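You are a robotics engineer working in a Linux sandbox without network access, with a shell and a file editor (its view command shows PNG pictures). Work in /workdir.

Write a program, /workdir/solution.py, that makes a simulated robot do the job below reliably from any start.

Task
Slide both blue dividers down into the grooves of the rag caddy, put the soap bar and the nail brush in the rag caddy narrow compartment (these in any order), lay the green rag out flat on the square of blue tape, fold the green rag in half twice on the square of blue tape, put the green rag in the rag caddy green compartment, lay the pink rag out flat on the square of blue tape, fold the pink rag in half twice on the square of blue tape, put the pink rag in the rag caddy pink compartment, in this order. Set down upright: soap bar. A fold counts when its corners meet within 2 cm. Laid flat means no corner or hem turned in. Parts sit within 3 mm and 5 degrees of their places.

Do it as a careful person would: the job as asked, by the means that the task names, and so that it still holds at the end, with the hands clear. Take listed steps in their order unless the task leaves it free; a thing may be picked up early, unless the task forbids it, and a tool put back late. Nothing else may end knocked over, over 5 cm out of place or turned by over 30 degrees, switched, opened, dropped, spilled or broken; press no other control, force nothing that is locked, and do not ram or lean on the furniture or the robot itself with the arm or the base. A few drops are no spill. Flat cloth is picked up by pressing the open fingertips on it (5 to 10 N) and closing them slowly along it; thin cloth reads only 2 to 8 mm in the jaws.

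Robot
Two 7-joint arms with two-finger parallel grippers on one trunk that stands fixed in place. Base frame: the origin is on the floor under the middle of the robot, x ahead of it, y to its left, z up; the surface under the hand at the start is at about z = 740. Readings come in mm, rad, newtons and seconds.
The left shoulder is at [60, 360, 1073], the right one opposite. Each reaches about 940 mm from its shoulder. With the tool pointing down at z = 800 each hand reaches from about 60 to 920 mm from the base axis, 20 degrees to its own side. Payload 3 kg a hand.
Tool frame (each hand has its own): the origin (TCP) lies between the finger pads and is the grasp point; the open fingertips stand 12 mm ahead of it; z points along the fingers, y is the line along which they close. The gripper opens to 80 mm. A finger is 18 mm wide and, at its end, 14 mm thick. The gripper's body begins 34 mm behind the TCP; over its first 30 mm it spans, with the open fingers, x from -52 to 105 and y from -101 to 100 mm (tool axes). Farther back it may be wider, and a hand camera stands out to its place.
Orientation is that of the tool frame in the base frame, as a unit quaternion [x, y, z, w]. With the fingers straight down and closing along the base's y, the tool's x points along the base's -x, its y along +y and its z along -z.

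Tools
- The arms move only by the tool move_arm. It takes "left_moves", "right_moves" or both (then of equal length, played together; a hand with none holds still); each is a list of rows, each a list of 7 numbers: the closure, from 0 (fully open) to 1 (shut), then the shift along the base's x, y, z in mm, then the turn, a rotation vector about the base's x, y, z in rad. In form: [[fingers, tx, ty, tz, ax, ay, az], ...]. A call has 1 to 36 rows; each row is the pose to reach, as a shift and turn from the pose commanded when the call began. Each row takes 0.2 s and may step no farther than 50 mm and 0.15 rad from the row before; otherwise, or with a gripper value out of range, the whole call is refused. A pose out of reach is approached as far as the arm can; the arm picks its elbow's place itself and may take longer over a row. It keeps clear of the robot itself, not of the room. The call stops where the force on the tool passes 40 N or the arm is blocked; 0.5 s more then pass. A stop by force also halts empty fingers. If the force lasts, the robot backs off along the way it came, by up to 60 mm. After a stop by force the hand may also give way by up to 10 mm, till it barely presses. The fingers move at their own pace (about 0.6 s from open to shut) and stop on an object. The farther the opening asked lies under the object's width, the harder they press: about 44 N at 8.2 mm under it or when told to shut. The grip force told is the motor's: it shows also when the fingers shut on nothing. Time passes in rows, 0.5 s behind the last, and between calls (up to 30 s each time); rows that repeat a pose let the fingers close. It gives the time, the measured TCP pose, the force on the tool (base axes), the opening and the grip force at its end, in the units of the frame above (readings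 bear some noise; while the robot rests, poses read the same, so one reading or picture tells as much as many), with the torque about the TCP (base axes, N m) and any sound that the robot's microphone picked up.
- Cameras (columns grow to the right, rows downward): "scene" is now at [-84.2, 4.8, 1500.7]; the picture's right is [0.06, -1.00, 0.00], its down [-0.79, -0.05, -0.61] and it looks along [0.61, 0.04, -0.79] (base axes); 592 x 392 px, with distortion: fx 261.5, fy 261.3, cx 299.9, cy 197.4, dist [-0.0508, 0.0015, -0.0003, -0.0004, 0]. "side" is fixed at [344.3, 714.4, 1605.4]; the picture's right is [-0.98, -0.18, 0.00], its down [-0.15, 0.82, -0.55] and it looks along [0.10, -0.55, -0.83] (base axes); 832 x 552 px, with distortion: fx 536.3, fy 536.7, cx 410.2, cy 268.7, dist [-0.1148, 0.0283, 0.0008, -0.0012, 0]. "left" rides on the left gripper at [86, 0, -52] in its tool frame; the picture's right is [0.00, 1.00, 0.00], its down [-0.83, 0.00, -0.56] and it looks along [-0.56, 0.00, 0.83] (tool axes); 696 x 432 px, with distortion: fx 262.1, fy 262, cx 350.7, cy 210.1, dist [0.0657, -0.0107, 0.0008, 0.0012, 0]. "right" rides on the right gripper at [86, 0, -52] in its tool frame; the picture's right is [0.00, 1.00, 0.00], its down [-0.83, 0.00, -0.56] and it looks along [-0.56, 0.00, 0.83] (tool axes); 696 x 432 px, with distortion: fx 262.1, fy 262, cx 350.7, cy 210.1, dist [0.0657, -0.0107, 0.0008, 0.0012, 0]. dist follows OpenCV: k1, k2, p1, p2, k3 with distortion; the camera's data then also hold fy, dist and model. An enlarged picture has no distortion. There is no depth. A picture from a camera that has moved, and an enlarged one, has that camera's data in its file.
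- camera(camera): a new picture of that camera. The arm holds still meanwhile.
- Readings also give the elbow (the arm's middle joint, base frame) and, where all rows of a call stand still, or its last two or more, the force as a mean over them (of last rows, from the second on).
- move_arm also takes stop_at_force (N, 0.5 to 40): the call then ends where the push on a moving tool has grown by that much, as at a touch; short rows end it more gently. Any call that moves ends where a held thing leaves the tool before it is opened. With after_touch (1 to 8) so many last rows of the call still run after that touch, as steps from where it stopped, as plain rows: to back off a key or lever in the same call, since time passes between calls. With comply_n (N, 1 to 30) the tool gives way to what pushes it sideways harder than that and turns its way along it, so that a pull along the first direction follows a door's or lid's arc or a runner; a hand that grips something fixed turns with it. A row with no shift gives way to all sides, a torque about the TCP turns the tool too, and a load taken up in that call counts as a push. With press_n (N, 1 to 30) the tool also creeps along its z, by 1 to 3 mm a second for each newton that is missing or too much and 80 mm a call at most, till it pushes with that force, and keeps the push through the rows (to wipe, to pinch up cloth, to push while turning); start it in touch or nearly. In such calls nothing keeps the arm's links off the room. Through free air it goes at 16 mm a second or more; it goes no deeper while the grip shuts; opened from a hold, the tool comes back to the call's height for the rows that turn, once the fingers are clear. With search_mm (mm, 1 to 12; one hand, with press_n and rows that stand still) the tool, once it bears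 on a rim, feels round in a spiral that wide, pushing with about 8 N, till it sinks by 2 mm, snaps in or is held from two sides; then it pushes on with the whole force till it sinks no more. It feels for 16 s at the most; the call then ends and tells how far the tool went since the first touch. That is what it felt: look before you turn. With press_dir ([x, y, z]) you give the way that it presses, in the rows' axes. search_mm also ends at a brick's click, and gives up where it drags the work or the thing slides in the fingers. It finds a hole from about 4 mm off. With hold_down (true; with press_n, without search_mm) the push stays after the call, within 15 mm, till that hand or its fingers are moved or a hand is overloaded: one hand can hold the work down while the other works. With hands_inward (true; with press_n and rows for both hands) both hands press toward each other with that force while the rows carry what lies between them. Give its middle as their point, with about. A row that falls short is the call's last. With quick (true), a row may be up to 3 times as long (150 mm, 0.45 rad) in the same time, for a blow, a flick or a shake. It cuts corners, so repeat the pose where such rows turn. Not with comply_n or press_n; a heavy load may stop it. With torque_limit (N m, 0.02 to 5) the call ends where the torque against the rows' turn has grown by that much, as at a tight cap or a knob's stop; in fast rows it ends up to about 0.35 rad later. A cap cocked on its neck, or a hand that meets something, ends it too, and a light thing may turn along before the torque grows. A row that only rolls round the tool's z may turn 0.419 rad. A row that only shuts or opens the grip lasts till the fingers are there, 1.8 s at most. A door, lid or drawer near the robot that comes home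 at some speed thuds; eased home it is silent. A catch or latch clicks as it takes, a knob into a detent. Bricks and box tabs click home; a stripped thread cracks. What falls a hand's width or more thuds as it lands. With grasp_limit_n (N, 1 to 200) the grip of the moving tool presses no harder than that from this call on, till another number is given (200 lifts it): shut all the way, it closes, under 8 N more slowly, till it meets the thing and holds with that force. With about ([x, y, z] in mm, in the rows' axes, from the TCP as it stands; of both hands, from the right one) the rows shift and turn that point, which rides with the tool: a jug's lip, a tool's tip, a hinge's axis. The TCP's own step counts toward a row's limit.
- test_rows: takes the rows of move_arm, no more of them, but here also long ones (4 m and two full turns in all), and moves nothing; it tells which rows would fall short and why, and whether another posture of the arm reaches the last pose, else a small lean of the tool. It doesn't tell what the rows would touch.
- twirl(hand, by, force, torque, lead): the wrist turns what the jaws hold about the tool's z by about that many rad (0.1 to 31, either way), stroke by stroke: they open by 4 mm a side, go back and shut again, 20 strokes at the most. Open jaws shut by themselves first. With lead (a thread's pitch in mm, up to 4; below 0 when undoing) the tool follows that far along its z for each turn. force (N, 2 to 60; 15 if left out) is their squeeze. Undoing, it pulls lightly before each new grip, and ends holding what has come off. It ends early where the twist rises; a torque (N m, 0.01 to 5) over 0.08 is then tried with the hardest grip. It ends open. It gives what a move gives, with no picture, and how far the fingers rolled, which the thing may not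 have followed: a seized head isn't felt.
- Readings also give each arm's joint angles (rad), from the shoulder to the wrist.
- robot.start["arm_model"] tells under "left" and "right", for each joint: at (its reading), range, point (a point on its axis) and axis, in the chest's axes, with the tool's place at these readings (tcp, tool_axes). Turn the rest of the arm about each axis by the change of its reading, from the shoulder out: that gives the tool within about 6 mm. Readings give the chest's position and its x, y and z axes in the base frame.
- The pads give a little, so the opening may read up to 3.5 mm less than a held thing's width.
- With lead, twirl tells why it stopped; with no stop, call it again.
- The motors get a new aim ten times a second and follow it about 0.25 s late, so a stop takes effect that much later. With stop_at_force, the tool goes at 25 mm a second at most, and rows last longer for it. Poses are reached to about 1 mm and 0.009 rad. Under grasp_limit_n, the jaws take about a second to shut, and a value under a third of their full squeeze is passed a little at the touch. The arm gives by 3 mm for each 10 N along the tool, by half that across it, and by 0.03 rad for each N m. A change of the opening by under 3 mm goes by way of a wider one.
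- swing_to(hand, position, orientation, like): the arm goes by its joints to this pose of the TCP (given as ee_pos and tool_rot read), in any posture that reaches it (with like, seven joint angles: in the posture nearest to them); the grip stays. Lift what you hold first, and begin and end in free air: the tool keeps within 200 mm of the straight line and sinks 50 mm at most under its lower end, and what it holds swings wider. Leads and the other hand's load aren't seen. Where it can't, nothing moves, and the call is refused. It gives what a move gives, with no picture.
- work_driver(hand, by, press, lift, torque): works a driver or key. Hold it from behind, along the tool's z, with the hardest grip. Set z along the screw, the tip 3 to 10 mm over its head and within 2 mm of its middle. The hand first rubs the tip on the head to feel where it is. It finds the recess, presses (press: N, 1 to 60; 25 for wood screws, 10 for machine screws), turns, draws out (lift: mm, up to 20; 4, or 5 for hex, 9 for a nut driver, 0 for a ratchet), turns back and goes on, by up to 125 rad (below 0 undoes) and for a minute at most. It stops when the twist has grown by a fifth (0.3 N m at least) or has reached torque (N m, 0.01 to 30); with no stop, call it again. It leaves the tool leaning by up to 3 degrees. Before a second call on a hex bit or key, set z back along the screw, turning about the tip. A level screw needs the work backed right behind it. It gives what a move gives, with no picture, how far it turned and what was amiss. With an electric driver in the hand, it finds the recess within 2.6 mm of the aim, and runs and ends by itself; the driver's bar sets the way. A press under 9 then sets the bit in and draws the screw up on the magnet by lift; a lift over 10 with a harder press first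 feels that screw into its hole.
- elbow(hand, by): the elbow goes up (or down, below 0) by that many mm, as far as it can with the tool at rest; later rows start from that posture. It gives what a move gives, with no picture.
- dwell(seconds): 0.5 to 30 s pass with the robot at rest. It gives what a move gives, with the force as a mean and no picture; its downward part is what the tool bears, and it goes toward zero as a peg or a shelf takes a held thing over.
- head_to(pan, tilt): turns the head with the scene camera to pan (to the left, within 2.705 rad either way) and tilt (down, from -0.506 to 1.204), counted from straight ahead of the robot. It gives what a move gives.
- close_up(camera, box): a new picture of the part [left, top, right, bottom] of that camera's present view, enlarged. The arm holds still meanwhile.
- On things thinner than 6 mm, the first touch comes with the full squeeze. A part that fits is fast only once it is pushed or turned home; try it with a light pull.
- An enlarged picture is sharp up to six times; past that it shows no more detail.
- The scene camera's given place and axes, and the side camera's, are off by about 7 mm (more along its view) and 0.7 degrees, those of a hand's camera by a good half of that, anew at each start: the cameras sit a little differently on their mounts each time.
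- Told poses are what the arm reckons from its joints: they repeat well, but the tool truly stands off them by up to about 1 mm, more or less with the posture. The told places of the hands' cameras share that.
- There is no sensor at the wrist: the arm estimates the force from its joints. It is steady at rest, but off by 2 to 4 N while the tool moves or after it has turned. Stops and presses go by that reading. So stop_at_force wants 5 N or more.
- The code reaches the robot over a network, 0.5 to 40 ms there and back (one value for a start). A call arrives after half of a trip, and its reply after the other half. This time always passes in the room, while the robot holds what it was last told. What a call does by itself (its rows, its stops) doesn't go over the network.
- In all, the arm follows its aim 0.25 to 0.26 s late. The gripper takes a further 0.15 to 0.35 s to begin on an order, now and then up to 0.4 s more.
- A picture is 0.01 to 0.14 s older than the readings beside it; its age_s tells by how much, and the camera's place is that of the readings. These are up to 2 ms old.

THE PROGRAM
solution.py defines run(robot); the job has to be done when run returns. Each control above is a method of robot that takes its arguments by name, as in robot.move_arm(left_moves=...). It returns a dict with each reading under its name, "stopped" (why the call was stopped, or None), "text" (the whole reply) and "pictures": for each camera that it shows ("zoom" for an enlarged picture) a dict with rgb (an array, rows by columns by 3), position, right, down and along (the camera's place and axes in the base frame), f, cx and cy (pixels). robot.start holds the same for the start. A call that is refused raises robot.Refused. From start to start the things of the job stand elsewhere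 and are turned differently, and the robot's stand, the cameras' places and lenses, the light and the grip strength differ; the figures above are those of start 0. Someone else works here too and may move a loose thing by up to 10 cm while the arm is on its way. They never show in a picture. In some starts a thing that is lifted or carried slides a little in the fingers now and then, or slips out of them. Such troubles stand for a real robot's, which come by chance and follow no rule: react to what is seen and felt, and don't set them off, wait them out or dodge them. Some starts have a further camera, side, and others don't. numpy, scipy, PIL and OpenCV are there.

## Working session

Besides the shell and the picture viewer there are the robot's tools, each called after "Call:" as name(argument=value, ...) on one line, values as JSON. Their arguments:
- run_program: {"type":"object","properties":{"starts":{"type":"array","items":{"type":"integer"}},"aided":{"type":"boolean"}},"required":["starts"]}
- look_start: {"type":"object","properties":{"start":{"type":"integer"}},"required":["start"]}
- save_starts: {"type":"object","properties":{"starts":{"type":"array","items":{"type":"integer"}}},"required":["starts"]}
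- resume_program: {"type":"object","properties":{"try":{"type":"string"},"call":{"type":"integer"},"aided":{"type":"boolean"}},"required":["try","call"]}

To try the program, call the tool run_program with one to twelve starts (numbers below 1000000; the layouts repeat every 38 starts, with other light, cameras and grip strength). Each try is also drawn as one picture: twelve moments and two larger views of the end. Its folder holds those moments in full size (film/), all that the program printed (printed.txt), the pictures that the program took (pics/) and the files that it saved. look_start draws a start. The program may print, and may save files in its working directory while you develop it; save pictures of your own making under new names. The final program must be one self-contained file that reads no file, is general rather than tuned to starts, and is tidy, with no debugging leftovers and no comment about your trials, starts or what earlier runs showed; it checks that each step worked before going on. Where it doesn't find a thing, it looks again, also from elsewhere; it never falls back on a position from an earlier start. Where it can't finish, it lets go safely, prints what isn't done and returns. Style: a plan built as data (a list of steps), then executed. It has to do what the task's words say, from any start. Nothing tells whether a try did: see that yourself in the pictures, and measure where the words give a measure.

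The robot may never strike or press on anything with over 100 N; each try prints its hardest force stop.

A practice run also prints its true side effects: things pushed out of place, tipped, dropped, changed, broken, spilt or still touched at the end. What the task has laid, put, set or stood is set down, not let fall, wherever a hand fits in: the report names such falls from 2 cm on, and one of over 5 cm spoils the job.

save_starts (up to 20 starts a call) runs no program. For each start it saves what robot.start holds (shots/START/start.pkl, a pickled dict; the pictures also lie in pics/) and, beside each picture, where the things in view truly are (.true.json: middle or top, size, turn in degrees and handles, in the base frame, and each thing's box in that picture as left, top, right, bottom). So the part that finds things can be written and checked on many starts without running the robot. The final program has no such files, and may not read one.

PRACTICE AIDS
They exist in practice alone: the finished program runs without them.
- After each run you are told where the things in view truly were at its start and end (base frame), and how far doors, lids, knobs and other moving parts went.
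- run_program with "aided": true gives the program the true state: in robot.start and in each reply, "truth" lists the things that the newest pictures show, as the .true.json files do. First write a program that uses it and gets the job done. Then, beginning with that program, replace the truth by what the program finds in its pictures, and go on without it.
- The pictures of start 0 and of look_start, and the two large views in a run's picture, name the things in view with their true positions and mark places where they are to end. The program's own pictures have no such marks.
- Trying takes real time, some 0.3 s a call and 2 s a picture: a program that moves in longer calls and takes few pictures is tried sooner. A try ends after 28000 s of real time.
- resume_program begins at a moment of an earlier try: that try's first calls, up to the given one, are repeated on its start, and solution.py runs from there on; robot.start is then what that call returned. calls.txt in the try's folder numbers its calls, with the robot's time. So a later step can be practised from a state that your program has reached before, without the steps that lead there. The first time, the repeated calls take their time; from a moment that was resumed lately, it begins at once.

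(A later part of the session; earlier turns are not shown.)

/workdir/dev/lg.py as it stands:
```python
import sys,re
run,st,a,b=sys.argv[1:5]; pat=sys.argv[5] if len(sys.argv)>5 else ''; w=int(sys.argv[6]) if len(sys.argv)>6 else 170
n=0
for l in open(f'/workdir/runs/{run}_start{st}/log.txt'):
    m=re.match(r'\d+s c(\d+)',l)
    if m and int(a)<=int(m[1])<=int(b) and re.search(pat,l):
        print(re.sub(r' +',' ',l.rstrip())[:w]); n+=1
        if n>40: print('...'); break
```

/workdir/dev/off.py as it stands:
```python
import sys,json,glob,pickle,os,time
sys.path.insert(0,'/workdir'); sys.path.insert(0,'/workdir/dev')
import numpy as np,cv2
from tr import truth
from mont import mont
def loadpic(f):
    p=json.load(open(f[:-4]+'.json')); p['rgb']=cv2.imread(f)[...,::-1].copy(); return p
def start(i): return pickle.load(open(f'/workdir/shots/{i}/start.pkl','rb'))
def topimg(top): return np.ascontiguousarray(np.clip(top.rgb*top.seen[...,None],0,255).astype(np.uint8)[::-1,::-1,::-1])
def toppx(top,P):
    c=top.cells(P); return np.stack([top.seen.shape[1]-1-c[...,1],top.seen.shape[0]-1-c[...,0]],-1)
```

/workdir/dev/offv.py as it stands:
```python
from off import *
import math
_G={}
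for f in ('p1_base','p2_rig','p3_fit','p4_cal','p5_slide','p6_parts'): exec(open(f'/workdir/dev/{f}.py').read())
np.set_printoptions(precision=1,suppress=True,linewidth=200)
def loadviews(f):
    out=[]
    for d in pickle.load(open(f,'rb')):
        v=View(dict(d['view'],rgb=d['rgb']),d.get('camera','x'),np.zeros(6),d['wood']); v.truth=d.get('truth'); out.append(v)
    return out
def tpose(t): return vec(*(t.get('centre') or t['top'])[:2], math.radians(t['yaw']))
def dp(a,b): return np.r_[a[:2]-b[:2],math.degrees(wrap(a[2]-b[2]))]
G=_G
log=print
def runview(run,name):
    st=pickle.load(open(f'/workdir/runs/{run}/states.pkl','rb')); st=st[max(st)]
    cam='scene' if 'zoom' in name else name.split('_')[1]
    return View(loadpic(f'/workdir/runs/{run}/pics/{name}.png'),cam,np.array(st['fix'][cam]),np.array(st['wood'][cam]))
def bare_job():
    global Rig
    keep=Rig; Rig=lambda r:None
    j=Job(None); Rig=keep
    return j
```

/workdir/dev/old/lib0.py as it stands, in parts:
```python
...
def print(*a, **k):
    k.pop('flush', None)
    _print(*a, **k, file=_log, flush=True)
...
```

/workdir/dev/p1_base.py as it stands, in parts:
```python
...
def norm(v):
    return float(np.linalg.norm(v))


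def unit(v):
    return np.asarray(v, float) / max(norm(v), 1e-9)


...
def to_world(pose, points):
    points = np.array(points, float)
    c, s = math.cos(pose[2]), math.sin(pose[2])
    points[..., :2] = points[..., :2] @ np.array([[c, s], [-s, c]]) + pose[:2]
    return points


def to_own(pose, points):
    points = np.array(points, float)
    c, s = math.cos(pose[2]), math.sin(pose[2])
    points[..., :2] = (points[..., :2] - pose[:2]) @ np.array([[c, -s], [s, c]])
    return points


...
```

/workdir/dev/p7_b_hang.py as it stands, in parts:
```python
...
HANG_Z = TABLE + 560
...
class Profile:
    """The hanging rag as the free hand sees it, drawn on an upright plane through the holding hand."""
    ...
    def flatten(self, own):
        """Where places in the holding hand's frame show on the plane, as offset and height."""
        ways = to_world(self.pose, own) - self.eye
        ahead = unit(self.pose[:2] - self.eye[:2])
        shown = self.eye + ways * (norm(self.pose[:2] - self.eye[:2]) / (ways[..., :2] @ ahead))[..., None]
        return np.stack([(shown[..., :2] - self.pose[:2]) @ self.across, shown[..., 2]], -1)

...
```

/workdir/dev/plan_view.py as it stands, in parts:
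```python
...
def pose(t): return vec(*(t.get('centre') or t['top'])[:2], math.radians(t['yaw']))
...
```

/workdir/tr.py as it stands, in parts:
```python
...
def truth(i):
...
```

View /tmp/m.png

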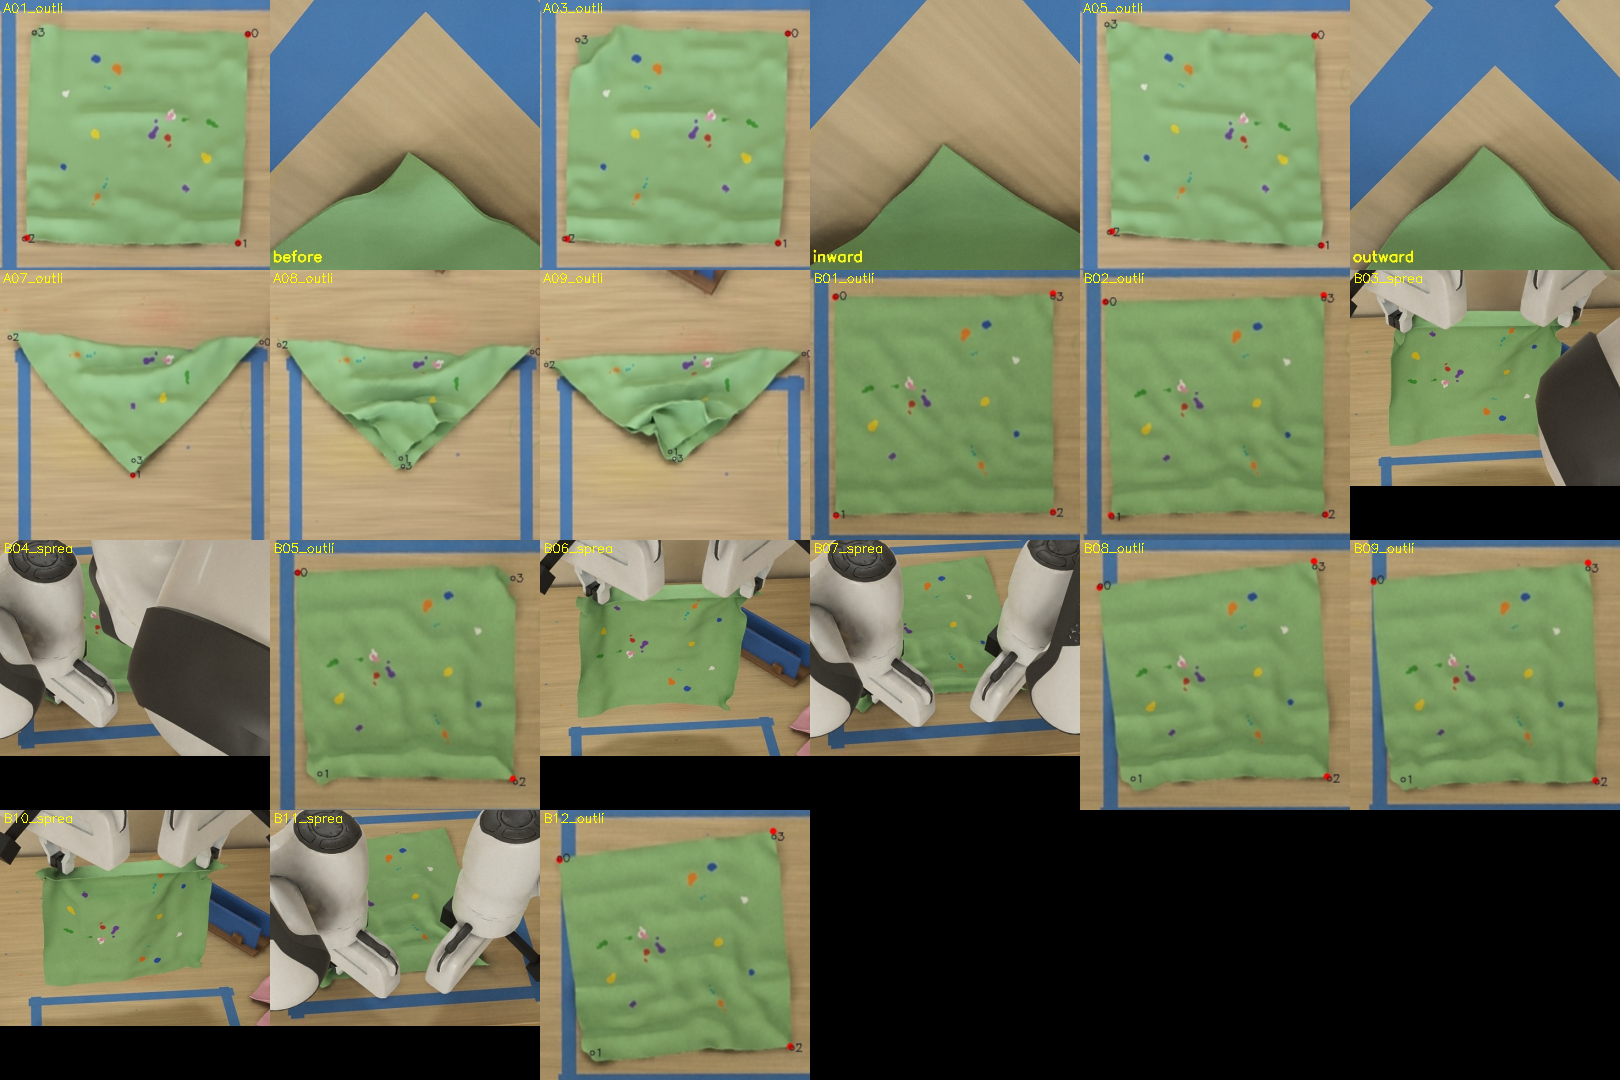

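```bash
cd /workdir
grep -h TOOK runs/036_*/log.txt | awk '{print $6}' | sort | uniq -c | tr '\n' ' '; cat > dev/scans.py <<'E'
from offv import *
import glob
for f in ('p7_a_see','p7_b_hang'): exec(open(f'/workdir/dev/{f}.py').read())
def load(f):
    out=[]
    for d in pickle.load(open(f,'rb')):
        p=Profile.__new__(Profile); p.__dict__=d; out.append(p)
    return out
def own_corners(p):
    return to_own(p.pose,np.array(p.truth['own_corners']))
def allscans(run='036'):
    return sorted(glob.glob(f'/workdir/runs/{run}_start*/d*_scan.pkl'),key=lambda f:(int(f.split('start')[1].split('/')[0]),int(f.split('/')[-1][1:].split('_')[0])))
def strip(P,w=230):
    ims=[]
    for p in P:
        im=np.ascontiguousarray(p.rgb[::-1,:,::-1])
        for i,c in enumerate(own_corners(p)):
            s=p.flatten(c); px=(int(s[0]+170),int(p.levels[-1]-s[1]))
            behind=(to_world(p.pose,c)[:2]-p.pose[:2])@unit(p.pose[:2]-p.eye[:2])
            cv2.circle(im,px,3,(0,0,255) if behind<0 else (255,0,0),1)
        ims.append(im[:,170-w//2:170+w//2])
    return np.hstack(ims)
if __name__=='__main__':
    rows=[]
    for f in allscans():
        P=load(f); c=np.mean([own_corners(p) for p in P],0); c=c[np.argsort(c[:,2])]
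        if HANG_Z-c[0,2]<320: continue
        rows.append((f,P,c))
    print(len(rows)); print('drops',np.percentile([HANG_Z-c[1:3,2] for f,P,c in rows],(10,50,90),axis=0).T,'radial',np.percentile([np.linalg.norm(c[1:3,:2],axis=1) for f,P,c in rows],(10,50,90)),'apart',np.percentile([norm(c[1]-c[2]) for f,P,c in rows],(10,25,50,75,90)))
    pick=rows[::7][:8]
    cv2.imwrite('/tmp/m.png',np.vstack([strip(P)[20:] for f,P,c in pick]))
E
cd dev; python3 scans.py
```

```text
      6 0.0       1 0.5       2 1.6       8 1.8      36 1.9       6 2.0       5 2.2       7 2.3      14 2.4       3 2.5       4 2.6      11 2.7       1 2.9       2 3.0       2 3.2 58
drops [[202.9 227.2 244.3]
 [184.3 200.8 220.7]] radial [17.4 46.7 76.9] apart [ 23.   41.7  64.8  86.5 104.1]
```

View /tmp/m.png

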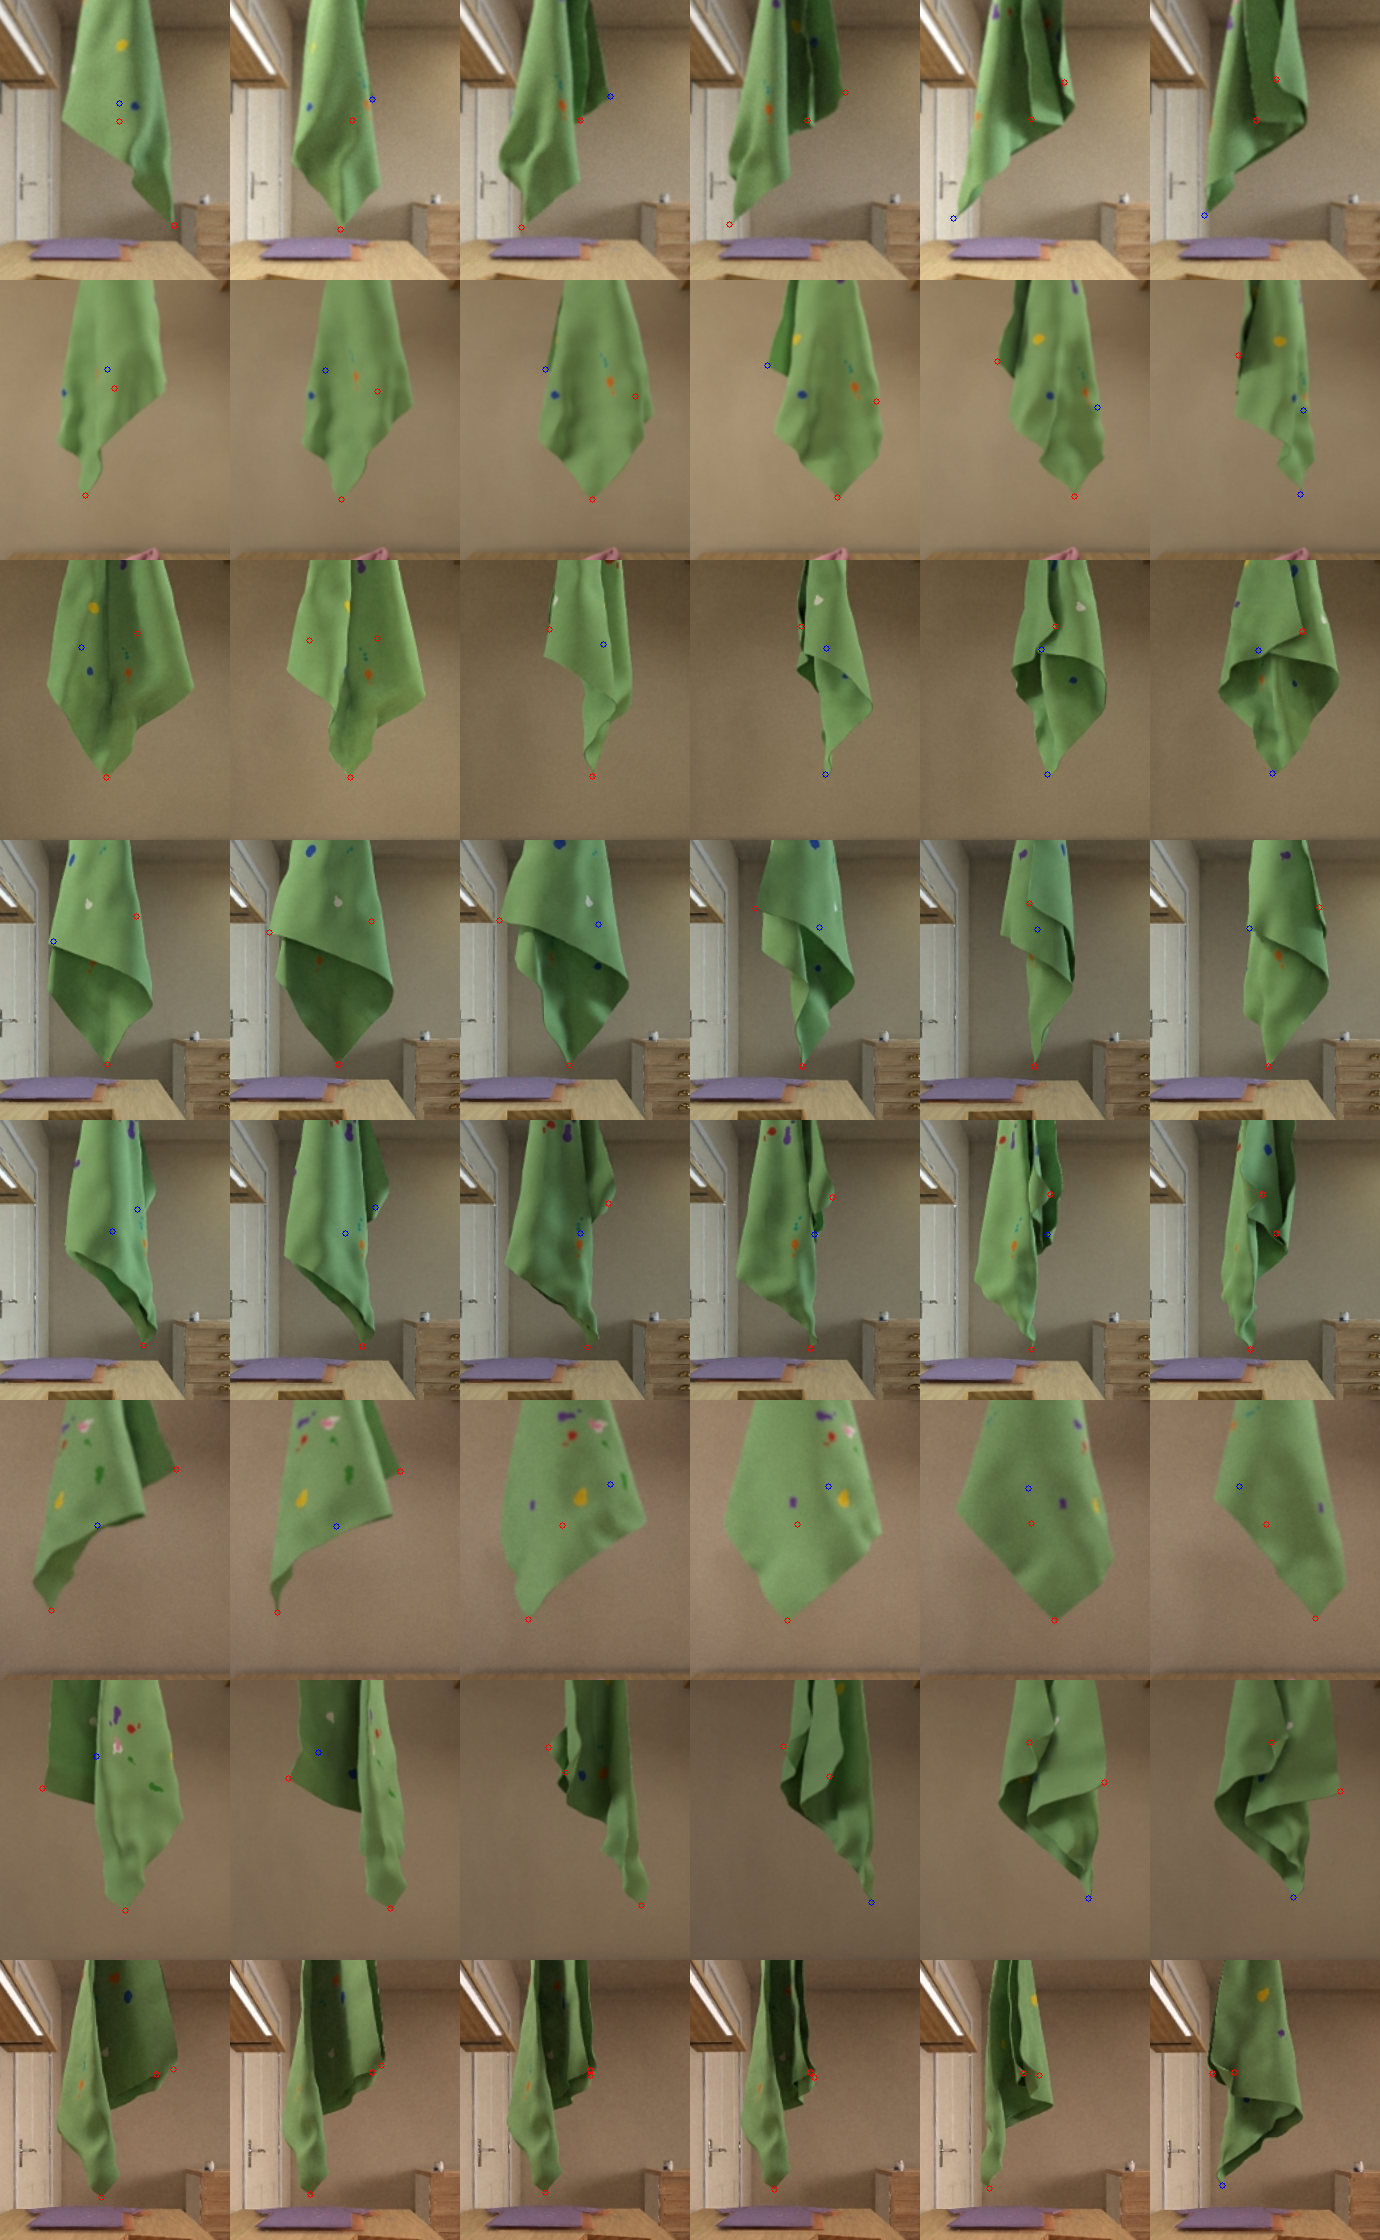

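```bash
cd /workdir; grep -h calib runs/036_*/log.txt | cut -c1-330; python3 dev/lg.py 036 9 14 30 'survey|recheck' 130; python3 - <<'E'
import json,glob
print(sorted({tuple(t['top'][:2]) for i in range(20) for t in json.load(open(glob.glob(f'/workdir/shots/{i}/pics/*scene*.true.json')[0]))['things'] if 'tape' in t['name']}))
E
grep -h "near the other" runs/036_*/log.txt | cut -c1-40 | tr '\n' ' '; python3 dev/lg.py 036 3 767 777 'relay|STOP|pinched'; python3 dev/lg.py 036 3 750 758 'relay|STOP|pinched';  python3 dev/lg.py 036 6 488 495 'relay|STOP|pinched|pressed'
```

```text
12s c11 calib [439.6 -39.6] 0.18 n [228, 236, 298, 267, 270, 196, 306] med 0.171 ('left', [0.26, -0.52, 0.28], [3.1, 3.8, 6.0]) ('right', [0.09, -0.01, 0.15], [0.9, -3.1, 2.6]) ('scene', [-0.12, -0.23, -0.17], [-1.6, 2.3, -4.2])
12s c11 calib [389.8 -39. ] 0.07 n [128, 145, 247, 263, 238, 271, 253] med 0.266 ('left', [0.35, -0.17, -0.3], [-2.9, 2.2, -2.9]) ('right', [0.12, -0.03, 0.0], [3.0, -1.0, -3.2]) ('scene', [-0.07, 0.23, -0.22], [-5.8, -7.7, -2.7])
12s c11 calib [ 439.9 -139.2] 0.18 n [222, 223, 246, 273, 214, 264, 280] med 0.161 ('left', [0.27, -0.06, 0.31], [-0.1, -0.2, 2.3]) ('right', [0.3, -0.1, 0.18], [-3.5, -1.3, -2.6]) ('scene', [-0.25, 0.3, 1.23], [10.9, -7.3, 7.7])
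13s c11 calib [440.3 -90.4] -0.26 n [218, 188, 253, 249, 195, 208, 268] med 0.16 ('left', [-0.0, 0.51, -0.37], [-0.2, -0.3, -3.2]) ('right', [0.6, 0.22, -0.49], [2.2, -0.9, 1.3]) ('scene', [0.13, -0.65, -0.03], [-5.9, -1.3, 2.0])
14s c11 calib [540.4 -89.6] 0.08 n [231, 243, 277, 274, 249, 215, 239] med 0.127 ('left', [-0.15, 0.13, 0.39], [-2.5, -3.5, -4.3]) ('right', [0.05, -0.34, -0.04], [3.2, 4.3, 2.9]) ('scene', [0.62, 0.37, -0.36], [-2.7, 1.1, 1.7])
13s c11 calib [440.9 -89.5] 0.1 n [222, 228, 281, 282, 260, 240, 290] med 0.277 ('left', [-0.16, -0.08, -0.34], [-3.5, 1.8, 10.3]) ('right', [-0.1, -0.47, 0.19], [-3.3, 1.0, -3.1]) ('scene', [-0.12, -0.61, 0.13], [1.8, 0.9, 4.5])
13s c11 calib [439.8 -88.9] -0.22 n [248, 257, 300, 315, 269, 304, 313] med 0.157 ('left', [0.13, 0.56, 0.18], [1.6, 1.4, 4.5]) ('right', [0.17, 0.09, -0.14], [4.4, 1.3, 0.9]) ('scene', [0.36, -0.37, -0.08], [-5.5, -5.3, -6.9])
12s c11 calib [ 486.3 -136.2] -2.59 n [162, 293, 170, 129, 164, 10, 292] med 0.205 ('left', [-0.58, 1.4, -2.41], [7.6, -3.2, -3.8]) ('right', [0.64, 1.46, -2.29], [12.7, -6.8, -0.1]) ('scene', [-0.32, -1.9, -2.94], [-27.3, -6.8, -6.1])
12s c14 survey score 0.79 doubt 0.98 divider board (235, 264, 0.26) [-3.7 -1.9 -3. ] [-14.7 1.8 -3. ]
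12s c16 survey score 0.85 doubt 0.95 rag caddy (301, 301, 0.32) [10.4 1.7 -2.8] [ 9.3 0.8 -4. ]
12s c20 survey score 0.85 doubt 0.92 rag caddy (301, 301, 0.28) [10.5 1.6 -2.8] [ 9.3 0.8 -4. ]
23s c24 recheck doubt 0.57 rag caddy (245, 245, 0.2) [ 4.7 3.6 -3.2]
[(390.0, -90.0), (390.0, -40.0), (440.0, -140.0), (440.0, -90.0), (440.0, -40.0), (490.0, -140.0), (490.0, -40.0), (540.0, -90.0), (540.0, -40.0)]
1497s c777    STOP in row 3 (left hand): 1558s c800    STOP in row 35 (left hand) 1561s c803    STOP in row 2 (left hand): 1591s c816    STOP in row 32 (left hand) 1637s c841    STOP in row 3 (left hand): 1469s c767 relay sense -1 {'left': (array([ 509.8, -191.8]), 0.06), 'right': (array([ 731.7, -179.4]), 3.2)}
1481s c771 pinched | l p[ 520.4 -106.4 949. ] y2.6 F[ 1.3 -2.6 -0.8] w0.0 | r p[ 714.5 -203.1 937.7] y161.6 F[-0.2 -4.4 -4. ] w0.0
1495s c774 pinched | l p[ 510.6 -187.9 754.4] y3.2 F[ 1.1 -3.6 5.5] w2.6 | r p[ 732.3 -178.2 753.9] y183.2 F[-3.4 -6.1 3.4] w2.9
1497s c777 STOP in row 3 (left hand): the arm was blocked (arm near the other arm);
1437s c750 relay sense -1 {'left': (array([ 510.2, -191.7]), 0.06), 'right': (array([ 731.6, -179.2]), 3.2)}
1455s c754 pinched | l p[ 511. -182.4 773.6] y3.0 F[ 1.1 -2.5 -1.4] w0.0 | r p[ 729.7 -180.3 766.7] y181.6 F[-0.3 -5.7 -3.7] w0.0
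1458s c757 pinched | l p[ 511.3 -181.7 764. ] y3.0 F[ 0.3 -1.3 -1.9] w0.0 | r p[ 730.1 -180.2 760. ] y182.1 F[ 0.4 -4.9 -3.7] w0.0
839s c488 relay sense -1 {'left': (array([566.3, -49.1]), -0.89), 'right': (array([ 712.6, -230.7]), 2.25)}
846s c490 pressed | l p[566.5 -50.2 753.9] y-51.0 F[ 1.2 -0.1 1.8] w29.9 | r p[ 713.5 -230.3 755.2] y129.1 F[-2.4 1.2 8.1] w29.9
851s c491 pinched | l p[566.2 -50.1 754. ] y-51.1 F[ 2.1 -2. 2.2] w2.6 | r p[ 713.6 -229.8 755.3] y129.0 F[-3.4 2.8 8.7] w0.0
854s c493 pressed | r p[ 714.7 -230.1 755. ] y128.8 F[-4.3 1.2 9.6] w29.9
856s c494 pinched | r p[ 715.3 -229.5 754.5] y128.6 F[-4.9 0.8 9.7] w0.0
```

```bash
cd /workdir; ls; ls dev; wc -l dev/p*.py dev/plan*.py
```

```text
dev
pics
runs
shots
solution.py
start0
tr.py
b.sh
build.py
bv.sh
dbg.py
ik.py
ikpose.py
lg.py
lint.py
mkres.py
mont.py
off.py
offv.py
old
p1_base.py
p2_rig.py
p3_fit.py
p4_cal.py
p5_slide.py
p6_parts.py
p7_a_see.py
p7_b_hang.py
p7_c_flat.py
p7_d_fold.py
p9_plan.py
p9_run.py
pairs.py
plan_cloth.py
plan_view.py
res.sh
res_run.py
scans.py
sum.py
t_b.py
t_hull.py
t_jaws.py
t_plan.py
tr2.py
var.py
x1.py
xlib.py
  247 dev/p1_base.py
  211 dev/p2_rig.py
  199 dev/p3_fit.py
   30 dev/p4_cal.py
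  320 dev/p5_slide.py
  263 dev/p6_parts.py
  165 dev/p7_a_see.py
  200 dev/p7_b_hang.py
  104 dev/p7_c_flat.py
  120 dev/p7_d_fold.py
   17 dev/p9_plan.py
   13 dev/p9_run.py
   25 dev/pairs.py
   22 dev/plan_cloth.py
   32 dev/plan_view.py
   22 dev/plan_cloth.py
   32 dev/plan_view.py
 2022 total
```

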